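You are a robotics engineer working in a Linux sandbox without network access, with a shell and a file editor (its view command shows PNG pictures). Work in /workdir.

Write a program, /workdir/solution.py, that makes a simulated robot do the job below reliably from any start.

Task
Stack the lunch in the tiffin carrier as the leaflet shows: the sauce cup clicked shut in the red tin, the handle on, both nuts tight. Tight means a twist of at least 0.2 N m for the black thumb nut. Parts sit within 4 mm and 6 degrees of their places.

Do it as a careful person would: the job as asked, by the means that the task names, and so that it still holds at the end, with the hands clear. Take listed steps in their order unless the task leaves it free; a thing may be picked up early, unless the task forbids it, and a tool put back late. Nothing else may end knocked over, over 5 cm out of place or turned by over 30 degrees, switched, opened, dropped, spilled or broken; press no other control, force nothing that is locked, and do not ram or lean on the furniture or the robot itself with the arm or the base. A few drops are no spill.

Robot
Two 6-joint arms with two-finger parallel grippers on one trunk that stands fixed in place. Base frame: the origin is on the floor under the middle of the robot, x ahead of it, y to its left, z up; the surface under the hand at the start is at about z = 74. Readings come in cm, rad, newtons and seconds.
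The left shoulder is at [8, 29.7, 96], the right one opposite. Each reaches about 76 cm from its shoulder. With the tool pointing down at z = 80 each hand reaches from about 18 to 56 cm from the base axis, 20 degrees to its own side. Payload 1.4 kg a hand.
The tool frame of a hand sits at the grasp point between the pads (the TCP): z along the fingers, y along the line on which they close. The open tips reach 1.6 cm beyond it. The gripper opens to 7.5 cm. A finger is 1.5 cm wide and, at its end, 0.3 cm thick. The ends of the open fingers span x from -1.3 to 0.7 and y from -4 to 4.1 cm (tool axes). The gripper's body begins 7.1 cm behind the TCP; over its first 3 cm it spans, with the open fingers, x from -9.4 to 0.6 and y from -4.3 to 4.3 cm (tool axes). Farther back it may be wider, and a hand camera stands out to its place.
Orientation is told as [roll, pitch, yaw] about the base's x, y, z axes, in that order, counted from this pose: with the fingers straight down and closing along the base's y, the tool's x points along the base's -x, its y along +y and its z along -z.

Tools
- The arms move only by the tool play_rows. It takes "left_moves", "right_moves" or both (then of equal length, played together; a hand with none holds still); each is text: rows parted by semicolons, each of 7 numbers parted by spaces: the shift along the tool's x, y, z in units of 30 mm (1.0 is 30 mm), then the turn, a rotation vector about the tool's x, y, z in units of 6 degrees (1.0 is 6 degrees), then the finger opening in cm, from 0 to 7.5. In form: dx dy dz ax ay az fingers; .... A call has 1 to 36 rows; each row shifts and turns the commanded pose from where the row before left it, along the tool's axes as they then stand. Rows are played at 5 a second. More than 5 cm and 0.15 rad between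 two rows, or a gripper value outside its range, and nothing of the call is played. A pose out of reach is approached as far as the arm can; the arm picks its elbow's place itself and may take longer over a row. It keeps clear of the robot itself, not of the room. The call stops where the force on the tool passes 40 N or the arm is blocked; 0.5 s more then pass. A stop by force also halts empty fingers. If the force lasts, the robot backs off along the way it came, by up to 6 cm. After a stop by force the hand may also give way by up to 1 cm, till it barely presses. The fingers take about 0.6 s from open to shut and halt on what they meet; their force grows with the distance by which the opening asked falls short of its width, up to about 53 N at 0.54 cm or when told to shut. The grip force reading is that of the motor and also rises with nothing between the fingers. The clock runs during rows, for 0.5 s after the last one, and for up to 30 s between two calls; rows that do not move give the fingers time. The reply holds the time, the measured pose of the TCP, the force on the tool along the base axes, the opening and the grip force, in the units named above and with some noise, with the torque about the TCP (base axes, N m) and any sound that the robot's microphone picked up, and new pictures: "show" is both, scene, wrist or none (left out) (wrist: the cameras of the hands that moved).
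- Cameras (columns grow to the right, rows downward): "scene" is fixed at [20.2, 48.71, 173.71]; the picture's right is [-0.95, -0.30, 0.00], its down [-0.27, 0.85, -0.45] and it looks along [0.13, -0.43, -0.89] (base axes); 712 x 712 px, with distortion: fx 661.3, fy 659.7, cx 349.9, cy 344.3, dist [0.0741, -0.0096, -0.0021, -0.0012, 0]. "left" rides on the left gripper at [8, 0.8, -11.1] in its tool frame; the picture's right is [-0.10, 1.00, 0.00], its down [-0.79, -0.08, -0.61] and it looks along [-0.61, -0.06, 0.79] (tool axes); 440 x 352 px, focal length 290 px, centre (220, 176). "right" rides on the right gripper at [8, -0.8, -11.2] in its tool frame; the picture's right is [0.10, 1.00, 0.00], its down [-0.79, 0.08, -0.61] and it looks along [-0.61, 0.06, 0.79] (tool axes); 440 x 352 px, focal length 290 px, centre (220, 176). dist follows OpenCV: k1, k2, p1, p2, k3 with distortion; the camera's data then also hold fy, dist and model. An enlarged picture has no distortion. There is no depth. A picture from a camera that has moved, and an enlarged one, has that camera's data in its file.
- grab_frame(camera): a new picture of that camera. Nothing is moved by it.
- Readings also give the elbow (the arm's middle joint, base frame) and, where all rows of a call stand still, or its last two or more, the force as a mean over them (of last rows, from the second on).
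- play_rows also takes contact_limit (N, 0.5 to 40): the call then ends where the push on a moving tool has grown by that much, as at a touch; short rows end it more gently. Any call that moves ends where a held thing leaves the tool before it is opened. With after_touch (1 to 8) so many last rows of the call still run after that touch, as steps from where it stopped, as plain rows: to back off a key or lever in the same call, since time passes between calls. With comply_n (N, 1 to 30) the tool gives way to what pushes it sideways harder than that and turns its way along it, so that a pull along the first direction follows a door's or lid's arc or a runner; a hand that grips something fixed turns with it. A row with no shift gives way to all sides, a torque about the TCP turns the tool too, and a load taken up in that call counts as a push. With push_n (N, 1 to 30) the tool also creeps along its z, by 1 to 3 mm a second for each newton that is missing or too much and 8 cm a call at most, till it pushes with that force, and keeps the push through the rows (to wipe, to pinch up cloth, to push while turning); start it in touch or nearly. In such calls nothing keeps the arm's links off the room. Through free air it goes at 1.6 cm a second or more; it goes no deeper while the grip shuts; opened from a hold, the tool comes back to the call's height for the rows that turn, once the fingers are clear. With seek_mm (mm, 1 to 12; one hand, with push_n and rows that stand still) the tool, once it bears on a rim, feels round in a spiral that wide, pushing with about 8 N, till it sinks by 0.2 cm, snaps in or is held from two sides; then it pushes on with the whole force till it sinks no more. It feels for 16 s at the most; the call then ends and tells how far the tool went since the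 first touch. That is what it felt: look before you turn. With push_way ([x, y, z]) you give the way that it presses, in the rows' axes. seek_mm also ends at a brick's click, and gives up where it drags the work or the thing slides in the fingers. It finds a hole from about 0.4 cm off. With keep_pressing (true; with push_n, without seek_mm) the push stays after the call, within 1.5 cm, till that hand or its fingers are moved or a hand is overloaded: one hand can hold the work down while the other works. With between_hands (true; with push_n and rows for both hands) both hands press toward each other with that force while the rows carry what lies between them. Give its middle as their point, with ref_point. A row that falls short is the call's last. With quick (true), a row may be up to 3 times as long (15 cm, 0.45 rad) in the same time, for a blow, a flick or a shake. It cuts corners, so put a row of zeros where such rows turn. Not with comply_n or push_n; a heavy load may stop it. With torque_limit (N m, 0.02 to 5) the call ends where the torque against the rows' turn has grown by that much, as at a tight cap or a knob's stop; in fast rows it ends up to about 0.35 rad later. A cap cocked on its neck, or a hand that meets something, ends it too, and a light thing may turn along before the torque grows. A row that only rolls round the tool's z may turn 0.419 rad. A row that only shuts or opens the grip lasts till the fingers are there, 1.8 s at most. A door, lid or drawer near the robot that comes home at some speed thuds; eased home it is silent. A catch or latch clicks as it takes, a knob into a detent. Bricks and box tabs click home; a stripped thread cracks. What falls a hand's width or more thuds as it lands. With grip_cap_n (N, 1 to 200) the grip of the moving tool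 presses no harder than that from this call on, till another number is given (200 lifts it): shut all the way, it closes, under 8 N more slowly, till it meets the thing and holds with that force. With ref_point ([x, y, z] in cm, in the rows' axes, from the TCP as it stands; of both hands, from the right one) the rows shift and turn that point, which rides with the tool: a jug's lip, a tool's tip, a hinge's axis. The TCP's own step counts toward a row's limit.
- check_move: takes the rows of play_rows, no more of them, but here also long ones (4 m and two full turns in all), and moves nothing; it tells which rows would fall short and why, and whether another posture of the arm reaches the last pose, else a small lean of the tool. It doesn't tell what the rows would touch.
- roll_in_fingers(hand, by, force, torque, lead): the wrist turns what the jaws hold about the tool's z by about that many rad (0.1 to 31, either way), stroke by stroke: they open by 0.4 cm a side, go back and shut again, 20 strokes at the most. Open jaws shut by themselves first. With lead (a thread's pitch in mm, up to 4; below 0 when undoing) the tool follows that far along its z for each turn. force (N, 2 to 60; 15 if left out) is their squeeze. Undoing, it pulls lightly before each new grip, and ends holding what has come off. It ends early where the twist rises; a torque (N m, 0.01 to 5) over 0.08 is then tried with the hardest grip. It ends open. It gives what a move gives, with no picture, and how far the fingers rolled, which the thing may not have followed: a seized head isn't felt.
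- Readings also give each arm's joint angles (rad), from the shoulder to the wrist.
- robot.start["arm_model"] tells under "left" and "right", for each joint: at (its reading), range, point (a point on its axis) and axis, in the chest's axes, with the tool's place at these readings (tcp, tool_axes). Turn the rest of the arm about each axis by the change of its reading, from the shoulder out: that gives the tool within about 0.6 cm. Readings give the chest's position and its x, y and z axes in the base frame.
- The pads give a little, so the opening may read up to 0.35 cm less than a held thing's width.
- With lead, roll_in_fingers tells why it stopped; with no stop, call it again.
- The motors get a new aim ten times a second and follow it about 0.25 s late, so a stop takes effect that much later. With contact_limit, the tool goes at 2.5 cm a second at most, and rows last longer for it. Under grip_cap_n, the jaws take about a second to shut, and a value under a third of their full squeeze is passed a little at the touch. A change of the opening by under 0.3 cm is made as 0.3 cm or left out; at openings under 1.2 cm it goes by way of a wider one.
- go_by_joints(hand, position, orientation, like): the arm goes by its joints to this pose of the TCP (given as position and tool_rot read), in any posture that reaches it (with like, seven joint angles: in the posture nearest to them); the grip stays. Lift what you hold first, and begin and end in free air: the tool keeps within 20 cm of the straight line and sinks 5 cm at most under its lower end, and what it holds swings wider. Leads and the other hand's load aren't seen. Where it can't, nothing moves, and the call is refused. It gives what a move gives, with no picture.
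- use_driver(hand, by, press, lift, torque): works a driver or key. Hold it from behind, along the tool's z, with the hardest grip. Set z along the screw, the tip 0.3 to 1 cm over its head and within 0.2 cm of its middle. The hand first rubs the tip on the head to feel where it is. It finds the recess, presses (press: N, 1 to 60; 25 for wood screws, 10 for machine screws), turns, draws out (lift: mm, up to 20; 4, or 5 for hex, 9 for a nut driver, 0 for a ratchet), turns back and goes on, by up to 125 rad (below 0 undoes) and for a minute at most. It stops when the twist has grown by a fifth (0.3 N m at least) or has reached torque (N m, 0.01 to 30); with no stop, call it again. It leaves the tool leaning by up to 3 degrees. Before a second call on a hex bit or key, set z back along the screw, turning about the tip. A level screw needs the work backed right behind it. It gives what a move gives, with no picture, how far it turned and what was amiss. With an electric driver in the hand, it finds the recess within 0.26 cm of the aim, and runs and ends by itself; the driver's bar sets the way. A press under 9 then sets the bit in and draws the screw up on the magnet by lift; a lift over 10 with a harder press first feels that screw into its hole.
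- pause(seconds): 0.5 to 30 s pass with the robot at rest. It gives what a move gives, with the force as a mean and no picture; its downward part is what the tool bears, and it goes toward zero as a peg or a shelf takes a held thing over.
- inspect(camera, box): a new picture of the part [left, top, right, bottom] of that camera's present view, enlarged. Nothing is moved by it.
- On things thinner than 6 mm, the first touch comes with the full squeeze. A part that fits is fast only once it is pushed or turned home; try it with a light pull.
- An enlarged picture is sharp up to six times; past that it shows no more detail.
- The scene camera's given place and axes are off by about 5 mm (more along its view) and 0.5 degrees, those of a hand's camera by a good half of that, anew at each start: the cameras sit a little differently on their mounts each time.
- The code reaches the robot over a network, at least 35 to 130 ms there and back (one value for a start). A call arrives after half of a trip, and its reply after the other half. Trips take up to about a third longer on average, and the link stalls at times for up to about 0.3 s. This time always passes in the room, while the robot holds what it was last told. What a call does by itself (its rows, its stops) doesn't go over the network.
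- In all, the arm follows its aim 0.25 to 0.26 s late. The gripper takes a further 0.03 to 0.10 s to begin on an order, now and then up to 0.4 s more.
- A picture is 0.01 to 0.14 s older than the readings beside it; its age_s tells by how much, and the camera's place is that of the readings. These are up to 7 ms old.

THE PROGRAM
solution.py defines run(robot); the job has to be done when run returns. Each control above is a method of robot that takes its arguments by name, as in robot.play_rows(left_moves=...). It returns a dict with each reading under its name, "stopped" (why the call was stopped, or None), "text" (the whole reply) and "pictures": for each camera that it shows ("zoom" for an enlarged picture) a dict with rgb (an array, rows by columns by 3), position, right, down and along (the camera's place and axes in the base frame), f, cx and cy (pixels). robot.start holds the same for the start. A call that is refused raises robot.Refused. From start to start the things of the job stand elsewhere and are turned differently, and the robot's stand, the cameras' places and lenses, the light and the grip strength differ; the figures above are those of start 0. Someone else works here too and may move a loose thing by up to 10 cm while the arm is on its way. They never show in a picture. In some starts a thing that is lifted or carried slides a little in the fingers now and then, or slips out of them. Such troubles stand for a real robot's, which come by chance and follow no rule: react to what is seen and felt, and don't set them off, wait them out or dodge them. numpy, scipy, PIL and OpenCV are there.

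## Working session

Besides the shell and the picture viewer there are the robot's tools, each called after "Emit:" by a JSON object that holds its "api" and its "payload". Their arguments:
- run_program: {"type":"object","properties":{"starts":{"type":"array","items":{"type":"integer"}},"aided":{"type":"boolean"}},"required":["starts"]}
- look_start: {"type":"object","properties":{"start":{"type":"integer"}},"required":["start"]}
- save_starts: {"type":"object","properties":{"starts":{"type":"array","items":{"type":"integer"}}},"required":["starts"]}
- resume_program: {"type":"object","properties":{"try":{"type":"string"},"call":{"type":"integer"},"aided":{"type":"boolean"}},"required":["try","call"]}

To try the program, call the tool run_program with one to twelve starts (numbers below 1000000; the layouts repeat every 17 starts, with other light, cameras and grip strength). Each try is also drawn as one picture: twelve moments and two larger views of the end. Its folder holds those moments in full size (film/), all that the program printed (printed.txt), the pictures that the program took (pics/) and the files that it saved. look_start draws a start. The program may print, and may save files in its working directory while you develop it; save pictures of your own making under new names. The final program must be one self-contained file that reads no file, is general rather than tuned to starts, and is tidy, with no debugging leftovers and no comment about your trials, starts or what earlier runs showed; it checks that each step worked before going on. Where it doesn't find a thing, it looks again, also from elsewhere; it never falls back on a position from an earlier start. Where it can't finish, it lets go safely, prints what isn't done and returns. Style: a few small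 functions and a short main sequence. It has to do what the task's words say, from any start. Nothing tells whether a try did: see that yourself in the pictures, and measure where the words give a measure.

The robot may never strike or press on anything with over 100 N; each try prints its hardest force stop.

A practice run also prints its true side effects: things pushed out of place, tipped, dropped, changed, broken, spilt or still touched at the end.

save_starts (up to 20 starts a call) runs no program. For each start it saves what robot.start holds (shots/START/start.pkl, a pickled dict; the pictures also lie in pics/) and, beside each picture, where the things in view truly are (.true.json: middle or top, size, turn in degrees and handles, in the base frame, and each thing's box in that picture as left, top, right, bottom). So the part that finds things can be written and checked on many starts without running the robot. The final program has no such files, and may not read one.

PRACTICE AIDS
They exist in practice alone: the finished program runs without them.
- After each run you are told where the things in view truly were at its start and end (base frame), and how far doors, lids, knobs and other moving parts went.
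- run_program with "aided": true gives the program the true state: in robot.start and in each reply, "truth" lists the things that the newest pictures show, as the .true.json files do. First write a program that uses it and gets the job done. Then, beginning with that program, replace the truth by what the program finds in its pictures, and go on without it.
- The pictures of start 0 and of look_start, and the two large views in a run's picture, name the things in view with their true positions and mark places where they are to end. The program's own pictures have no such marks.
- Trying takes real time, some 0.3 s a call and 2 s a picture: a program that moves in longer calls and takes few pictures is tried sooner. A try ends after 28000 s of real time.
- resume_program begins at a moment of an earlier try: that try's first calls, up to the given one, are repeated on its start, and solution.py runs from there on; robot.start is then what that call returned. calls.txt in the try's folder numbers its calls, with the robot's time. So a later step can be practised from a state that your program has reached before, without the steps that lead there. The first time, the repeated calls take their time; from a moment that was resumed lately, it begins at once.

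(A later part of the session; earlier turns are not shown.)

View /tmp/m0.png

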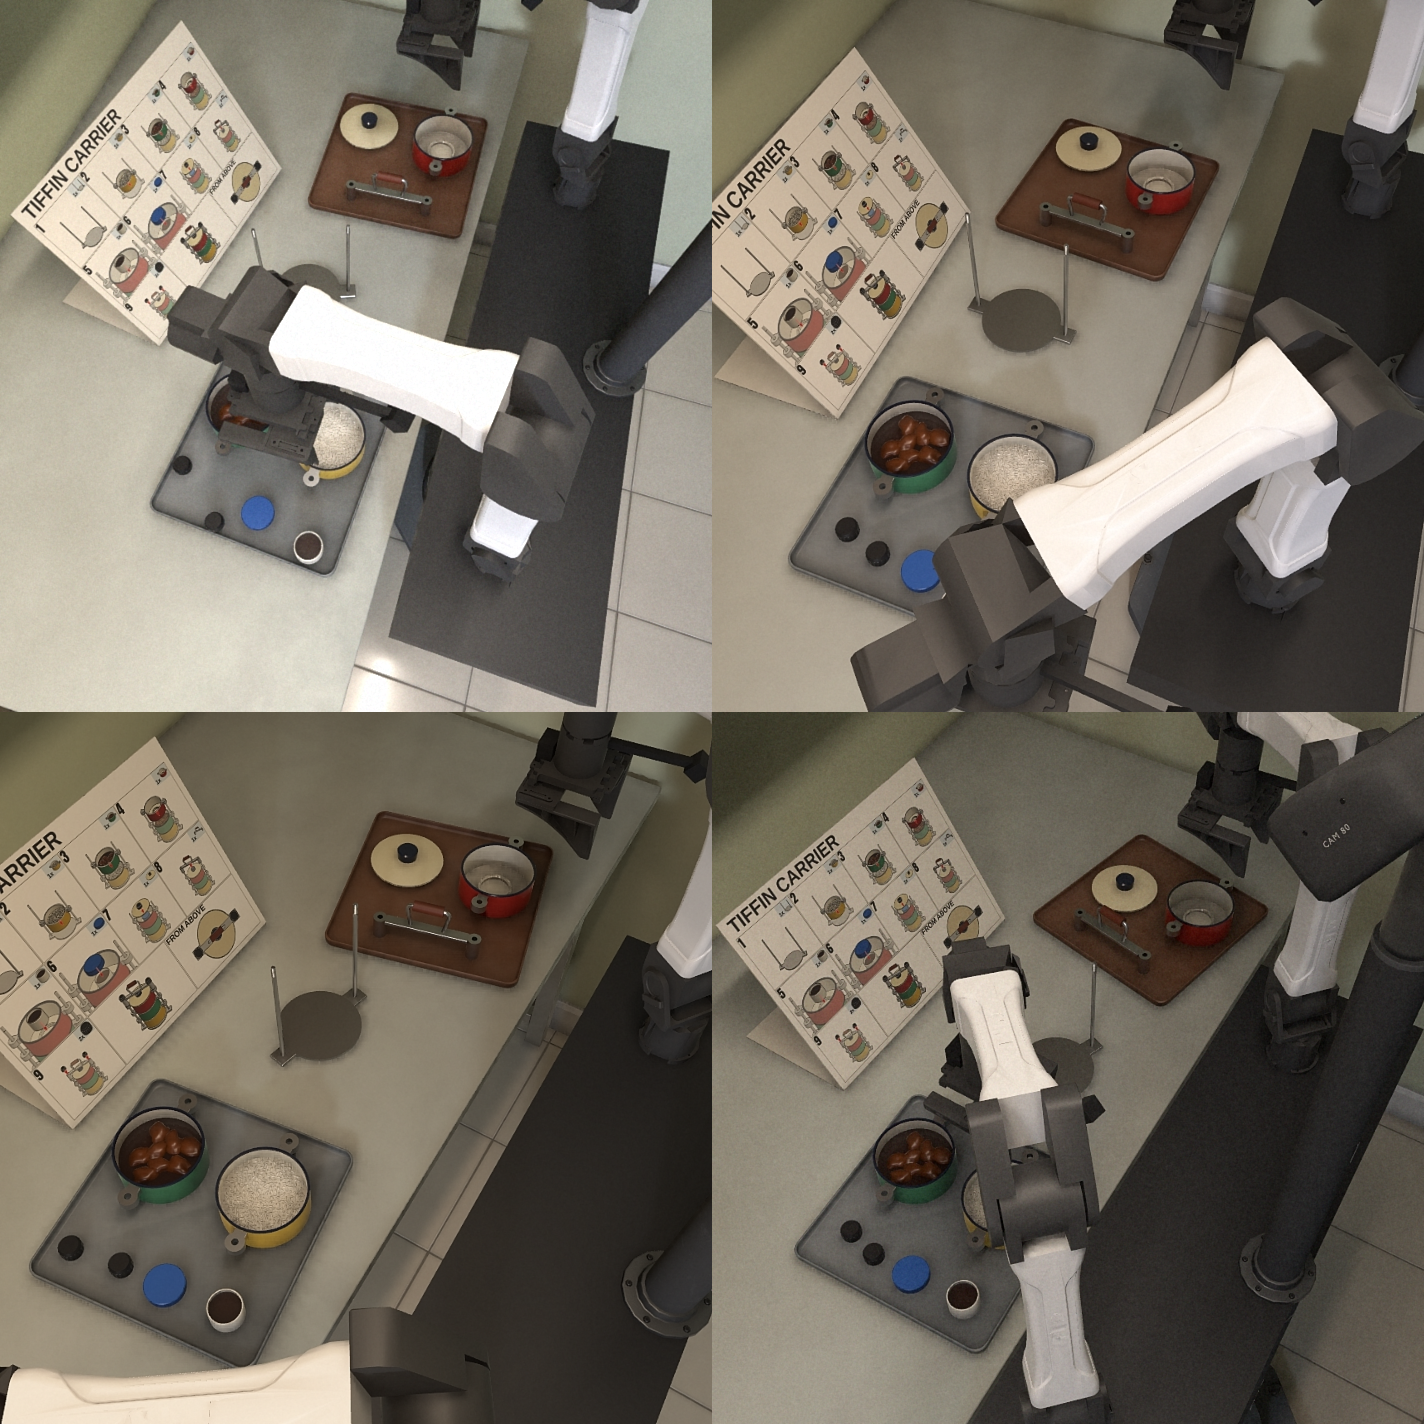

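View /tmp/m4.png

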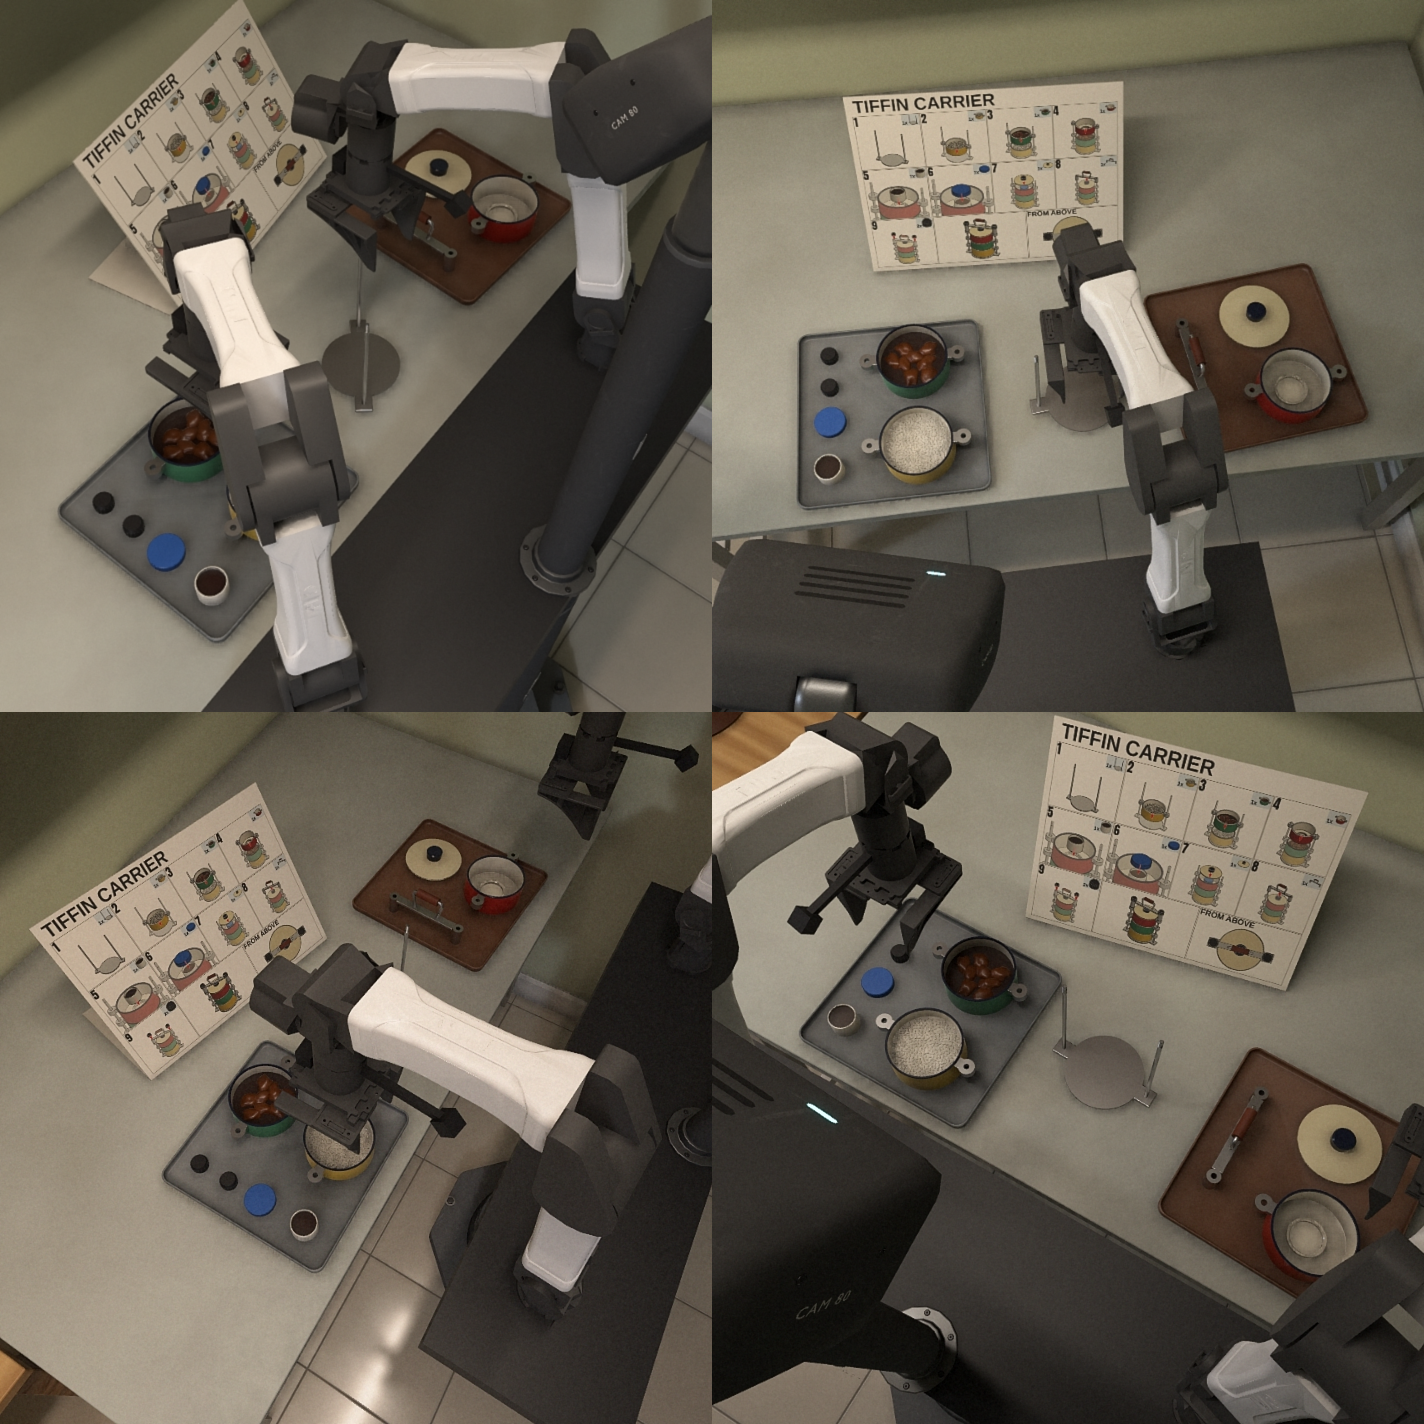

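View /tmp/m8.png

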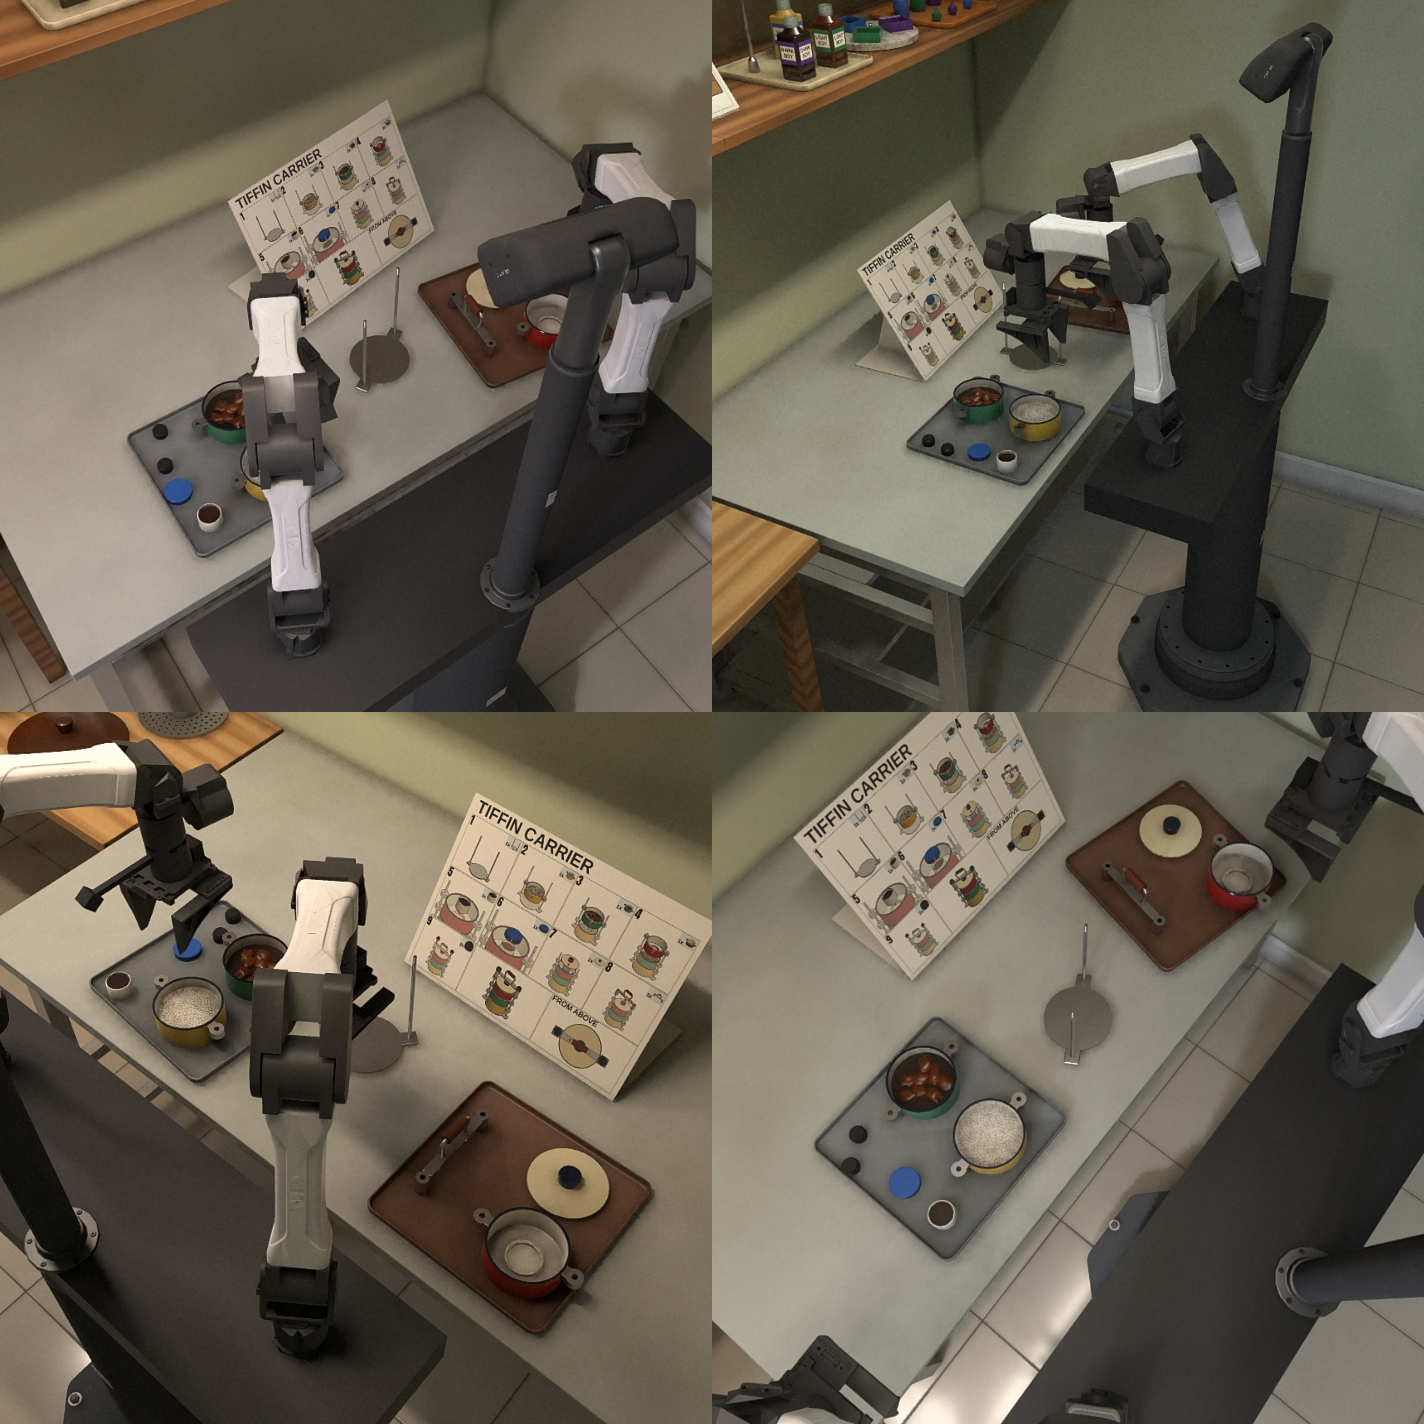

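View /tmp/m12.png

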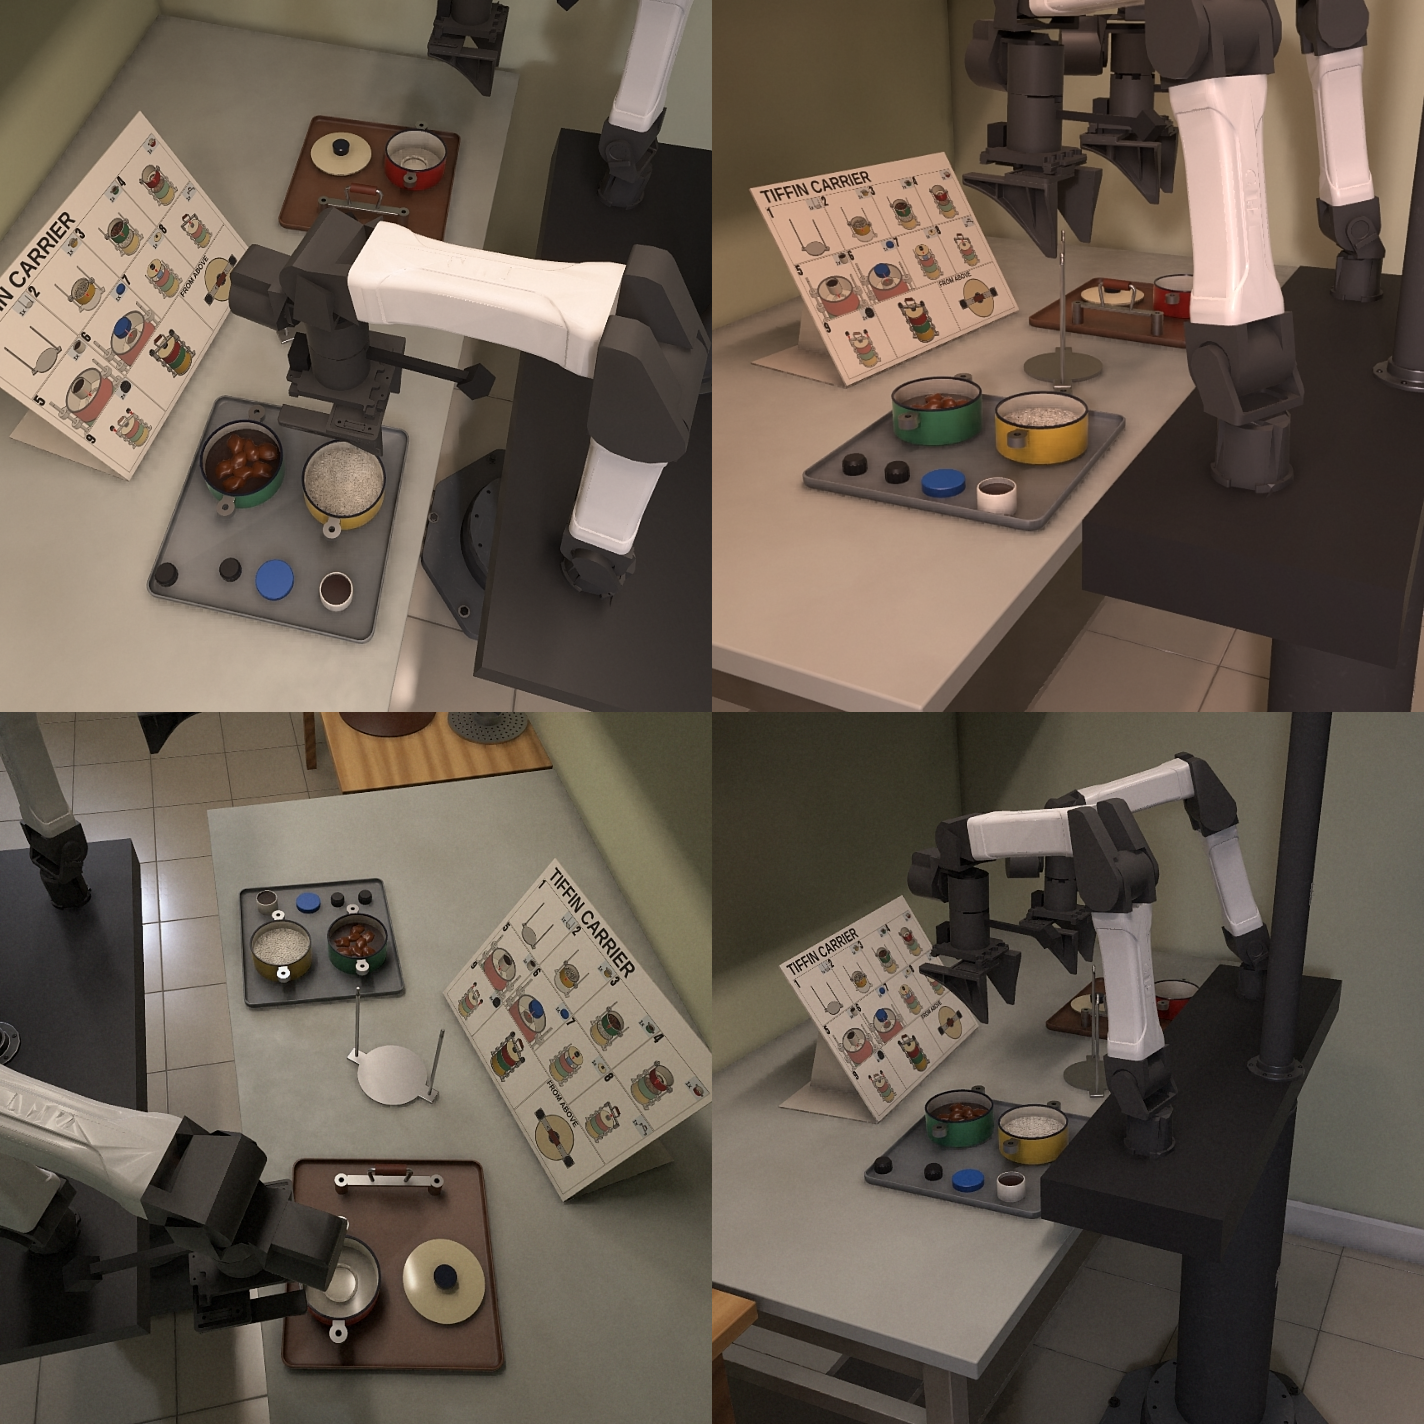

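```bash
cd /workdir; cat > solution.py <<'E'
import numpy as np, cv2, json
def run(robot):
    print(robot.start.keys())
    print(json.dumps(robot.start.get('truth'), default=str))
    boxes={'leaf':[310,0,660,290],'l1':[325,30,445,150],'l2':[420,40,540,160],'l3':[530,60,650,180],'l4':[315,100,435,220],'l5':[380,110,500,230],'l6':[470,130,630,290],
     'frame':[330,260,470,400],'handle':[470,360,590,480],'lid':[570,370,690,490],'red':[530,460,660,590],'tin':[150,280,280,400],'green':[210,200,330,320],'small':[100,220,220,340]}
    for k,b in boxes.items():
        r=robot.inspect(camera='scene',box=b)
        p=r['pictures']['zoom']
        print(k,p['rgb'].shape,{a:b for a,b in p.items() if a!='rgb'}, r['clock'] if 'clock' in r else None)
        cv2.imwrite(f'z_{k}.png',p['rgb'][...,::-1])
    print(r['text']); print(r.keys())
E
```

```text
(no output)
```

Emit:
{"api": "run_program", "payload": {"starts": [7], "aided": true}}

```text
start 7: the program ran to its end; ended at 1 s after 14 calls; force stops 0; side effects: none; picture: runs/002_start7/film.png
truly, at the start (base frame, cm): tiffin frame middle [39.4, -0.4, 83.6], turned -93.0 degrees; yellow rice tin middle [28.9, 23.0, 76.9], turned -91.0 degrees; green adobo tin middle [42.9, 22.8, 76.9], turned -91.0 degrees; red sauce tin middle [31.4, -34.6, 76.9], turned -93.0 degrees; sauce cup middle [27.1, 36.5, 75.8], turned 89.0 degrees; tiffin lid middle [45.7, -33.7, 75.9], turned -107.0 degrees; carrying handle middle [39.1, -21.0, 78.5], turned -3.0 degrees; sauce cup lid middle [35.1, 36.4, 74.9], turned 89.0 degrees; black thumb nut middle [40.9, 36.3, 75.2], turned 89.0 degrees; black thumb nut middle [47.8, 38.1, 75.2], turned 83.0 degrees; grey tray middle [35.9, 26.9, 74.7], turned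 -91.0 degrees; brown tray middle [38.6, -31.0, 75.0], turned -93.0 degrees
truly, at the end (base frame, cm): tiffin frame middle [39.4, -0.4, 83.6], turned -93.0 degrees; yellow rice tin middle [28.9, 23.0, 76.9], turned -91.0 degrees; green adobo tin middle [42.9, 22.8, 76.9], turned -91.0 degrees; red sauce tin middle [31.4, -34.6, 76.9], turned -93.0 degrees; sauce cup middle [27.1, 36.5, 75.8], turned 89.0 degrees; tiffin lid middle [45.7, -33.7, 75.9], turned -107.0 degrees; carrying handle middle [39.1, -21.0, 78.5], turned -3.0 degrees; sauce cup lid middle [35.1, 36.4, 74.9], turned 89.0 degrees; black thumb nut middle [40.9, 36.3, 75.2], turned 89.0 degrees; black thumb nut middle [47.8, 38.1, 75.2], turned 83.0 degrees; grey tray middle [35.9, 26.9, 74.7], turned -91.0 degrees; brown tray middle [38.6, -31.0, 75.0], turned -93.0 degrees
': 0.037} None
l5 (712, 712, 3) {'position': array([ -0.87, -15.95, 176.25]), 'right': array([ 0.4918, -0.8707,  0.    ]), 'down': array([-0.7991, -0.4513, -0.3971]), 'along': array([ 0.3458,  0.1953, -0.9178]), 'f': 4523.0, 'cx': -178.5, 'cy': 1388.5, 'age_s': 0.027} None
l6 (712, 712, 3) {'position': array([ -0.87, -15.95, 176.25]), 'right': array([ 0.4918, -0.8707,  0.    ]), 'down': array([-0.7991, -0.4513, -0.3971]), 'along': array([ 0.3458,  0.1953, -0.9178]), 'f': 3396.9, 'cx': -531.5, 'cy': 952.0, 'age_s': 0.027} None
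frame (712, 712, 3) {'position': array([ -0.87, -15.95, 176.25]), 'right': array([ 0.4918, -0.8707,  0.    ]), 'down': array([-0.7991, -0.4513, -0.3971]), 'along': array([ 0.3458,  0.1953, -0.9178]), 'f': 3855.9, 'cx': 101.7, 'cy': 428.4, 'age_s': 0.05} None
handle (712, 712, 3) {'position': array([ -0.87, -15.95, 176.25]), 'right': array([ 0.4918, -0.8707,  0.    ]), 'down': array([-0.7991, -0.4513, -0.3971]), 'along': array([ 0.3458,  0.1953, -0.9178]), 'f': 4507.4, 'cx': -707.9, 'cy': -93.4, 'age_s': 0.03} None
lid (712, 712, 3) {'position': array([ -0.87, -15.95, 176.25]), 'right': array([ 0.4918, -0.8707,  0.    ]), 'down': array([-0.7991, -0.4513, -0.3971]), 'along': array([ 0.3458,  0.1953, -0.9178]), 'f': 4526.1, 'cx': -1296.6, 'cy': -153.5, 'age_s': 0.054} None
red (712, 712, 3) {'position': array([ -0.87, -15.95, 176.25]), 'right': array([ 0.4918, -0.8707,  0.    ]), 'down': array([-0.7991, -0.4513, -0.3971]), 'along': array([ 0.3458,  0.1953, -0.9178]), 'f': 4181.6, 'cx': -979.7, 'cy': -632.8, 'age_s': 0.044} None
tin (712, 712, 3) {'position': array([ -0.87, -15.95, 176.25]), 'right': array([ 0.4918, -0.8707,  0.    ]), 'down': array([-0.7991, -0.4513, -0.3971]), 'along': array([ 0.3458,  0.1953, -0.9178]), 'f': 4192.2, 'cx': 1096.9, 'cy': 379.4, 'age_s': 0.024} None
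green (712, 712, 3) {'position': array([ -0.87, -15.95, 176.25]), 'right': array([ 0.4918, -0.8707,  0.    ]), 'down': array([-0.7991, -0.4513, -0.3971]), 'along': array([ 0.3458,  0.1953, -0.9178]), 'f': 4513.7, 'cx': 829.0, 'cy': 856.0, 'age_s': 0.047} None
small (712, 712, 3) {'position': array([ -0.87, -15.95, 176.25]), 'right': array([ 0.4918, -0.8707,  0.    ]), 'down': array([-0.7991, -0.4513, -0.3971]), 'along': array([ 0.3458,  0.1953, -0.9178]), 'f': 4516.7, 'cx': 1476.6, 'cy': 736.5, 'age_s': 0.027} None
5.95 times; it has an f, cx and cy of its own
dict_keys(['stopped', 'text', '5.95 times; it has an f, cx and cy of its own', 'truth', 'pictures'])
```

```bash
cd /workdir; ls -R runs | head -80; head -c 3000 runs/002_start7/printed.txt; cat runs/002_start7/calls.txt
```

```text
runs:
002_start7

runs/002_start7:
calls.txt
film
film.png
pics
printed.txt
solution.py
z_frame.png
z_green.png
z_handle.png
z_l1.png
z_l2.png
z_l3.png
z_l4.png
z_l5.png
z_l6.png
z_leaf.png
z_lid.png
z_red.png
z_small.png
z_tin.png

runs/002_start7/film:
00_0s.png
01_0s.png
02_0s.png
03_0s.png
04_0s.png
05_0s.png
06_1s.png
07_1s.png
08_1s.png
09_1s.png
10_1s.png
11_1s.png

runs/002_start7/pics:
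000_left.json
000_left.png
000_right.json
000_right.png
000_scene.json
000_scene.png
001_zoom.json
001_zoom.png
002_zoom.json
002_zoom.png
003_zoom.json
003_zoom.png
004_zoom.json
004_zoom.png
005_zoom.json
005_zoom.png
006_zoom.json
006_zoom.png
007_zoom.json
007_zoom.png
008_zoom.json
008_zoom.png
009_zoom.json
009_zoom.png
010_zoom.json
010_zoom.png
011_zoom.json
011_zoom.png
012_zoom.json
012_zoom.png
013_zoom.json
013_zoom.png
014_zoom.json
014_zoom.png
dict_keys(['stopped', 'text', 'clock', 'left_position', 'left_tool_rot', 'left_wrist_force', 'left_torque', 'left_grip_width', 'left_finger_force', 'left_joint angles', 'left_elbow', 'right_position', 'right_tool_rot', 'right_wrist_force', 'right_torque', 'right_grip_width', 'right_finger_force', 'right_joint angles', 'right_elbow', 'chest position', 'chest axes', 'truth', 'pictures', 'arm_model'])
[{"name": "tiffin frame", "centre": [39.4, -0.4, 83.6], "size": [16.6, 11.6, 19.2], "yaw": -93.0, "tilt": 0, "foot_top_z": [74.0, 93.2]}, {"name": "yellow rice tin", "centre": [28.9, 23.0, 76.9], "size": [16.3, 11.0, 5.0], "yaw": -91.0, "tilt": 0, "foot_top_z": [74.4, 79.4]}, {"name": "green adobo tin", "centre": [42.9, 22.8, 76.9], "size": [16.3, 11.0, 5.0], "yaw": -91.0, "tilt": 0, "foot_top_z": [74.4, 79.4]}, {"name": "red sauce tin", "centre": [31.4, -34.6, 76.9], "size": [16.3, 11.0, 5.0], "yaw": -93.0, "tilt": 0, "foot_top_z": [74.4, 79.4]}, {"name": "sauce cup", "centre": [27.1, 36.5, 75.8], "size": [4.1, 4.1, 2.8], "yaw": 89.0, "tilt": 0, "foot_top_z": [74.4, 77.2]}, {"name": "tiffin lid", "centre": [45.7, -33.7, 75.9], "size": [11.3, 11.3, 3.0], "yaw": -107.0, "tilt": 0, "foot_top_z": [74.4, 77.4]}, {"name": "carrying handle", "centre": [39.1, -21.0, 78.5], "size": [16.0, 2.0, 8.2], "yaw": -3.0, "tilt": 0, "foot_top_z":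 [74.4, 82.6]}, {"name": "sauce cup lid", "centre": [35.1, 36.4, 74.9], "size": [4.8, 4.8, 1.1], "yaw": 89.0, "tilt": 0, "foot_top_z": [74.4, 75.5]}, {"name": "black thumb nut", "centre": [40.9, 36.3, 75.2], "size": [2.6, 2.6, 1.7], "yaw": 89.0, "tilt": 0, "foot_top_z": [74.4, 76.1]}, {"name": "black thumb nut", "centre": [47.8, 38.1, 75.2], "size": [2.6, 2.6, 1.7], "yaw": 83.0, "tilt": 0, "foot_top_z": [74.4, 76.1]}, {"name": "grey tray", "centre": [35.9, 26.9, 74.7], "size": [29.0, 29.0, 1.4], "yaw": -91.0, "tilt": 0, "foot_top_z": [74.0, 75.4]}, {"name": "brown tray", "centre": [38.6, -31.0, 75.0], "size": [29.0, 29.0, 2.0], "yaw": -93.0, "tilt": 0, "foot_top_z": [74.0, 76.0]}]
leaf (712, 712, 3) {'position': array([ -0.87, -15.95, 176.25]), 'right': array([ 0.4918, -0.8707,  0.    ]), 'down': array([-0.7991, -0.4513, -0.3971]), 'along': array([ 0.3458,  0.1953, -0.9178]), 'f': 1560.2, 'cx': 81.8, 'cy': 754.6, 'age_s': 0.053} None
l1 (712, 712, 3) {'position': array([ -0.87, -15.95, 176.25]), 'right': array([ 0.4918, -0.8707,  0.    ]), 'down': array([-0.7991, -0.4513, -0.3971]), 'along': array([ 0.3458,  0.1953, -0.9178]), 'f': 4535.6, 'cx': 147.1, 'cy': 1860.4, 'age_s': 0.053} None
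l2 (712, 712, 3) {'position': array([ -0.87, -15.95, 176.25]), 'right': array([ 0.4918, -0.8707,  0.    ]), 'down': array([-0.7991, -0.4513, -0.3971]), 'along': array([ 0.3458,  0.1953, -0.9178]), 'f': 4538.7, 'cx': -414.5, 'cy': 1800.9, 'age_s': 0.043} None
l3 (712, 712, 3) {'position': array([ -0.87, -15.95, 176.25]), 'right': array([ 0.4918, -0.8707,  0.    ]), 'down': array([-0.7991, -0.4513, -0.3971]), 'along': array([ 0.3458,  0.1953, -0.911 0.1 s inspect
2 0.2 s inspect
3 0.3 s inspect
4 0.3 s inspect
5 0.4 s inspect
6 0.5 s inspect
7 0.6 s inspect
8 0.7 s inspect
9 0.8 s inspect
10 0.9 s inspect
11 1.0 s inspect
12 1.0 s inspect
13 1.1 s inspect
14 1.2 s inspect
```

View /workdir/runs/002_start7/film.png

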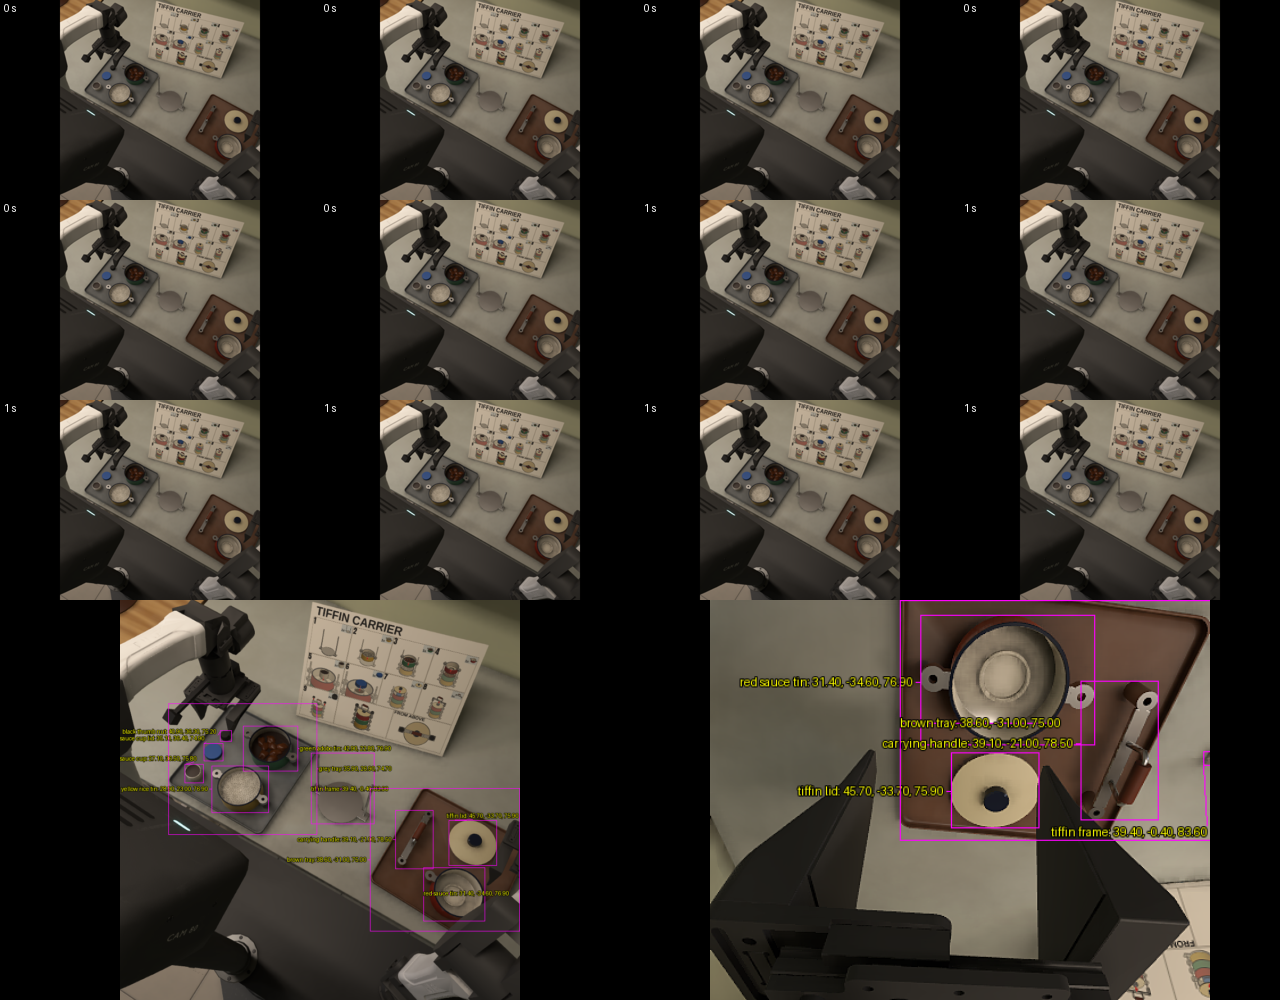

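```bash
cd /workdir/runs/002_start7; cat > /workdir/mont.py <<'E'
import sys, cv2, numpy as np
def mont(files, out, cols=2, size=None):
    ims=[cv2.imread(f) if isinstance(f,str) else f for f in files]
    if size: ims=[cv2.resize(i,(size,int(i.shape[0]*size/i.shape[1])),interpolation=cv2.INTER_AREA if size<i.shape[1] else cv2.INTER_CUBIC) for i in ims]
    h=max(i.shape[0] for i in ims); w=max(i.shape[1] for i in ims)
    rows=(len(ims)+cols-1)//cols
    M=np.zeros((rows*h,cols*w,3),np.uint8)
    for k,i in enumerate(ims):
        r,c=divmod(k,cols); M[r*h:r*h+i.shape[0],c*w:c*w+i.shape[1]]=i
        if isinstance(files[k],str): cv2.putText(M,files[k].split('/')[-1][:-4],(c*w+3,r*h+14),0,0.45,(0,255,255),1)
    cv2.imwrite(out,M)
if __name__=='__main__':
    mont(sys.argv[4:],sys.argv[1],int(sys.argv[2]),int(sys.argv[3]) or None)
E
python3 /workdir/mont.py /tmp/a.png 2 0 z_leaf.png z_l4.png z_l5.png z_l6.png; python3 /workdir/mont.py /tmp/b.png 2 0 z_frame.png z_handle.png z_lid.png z_red.png;  python3 /workdir/mont.py /tmp/c.png 2 0 z_tin.png z_green.png z_small.png z_l2.png
```

```text
(no output)
```

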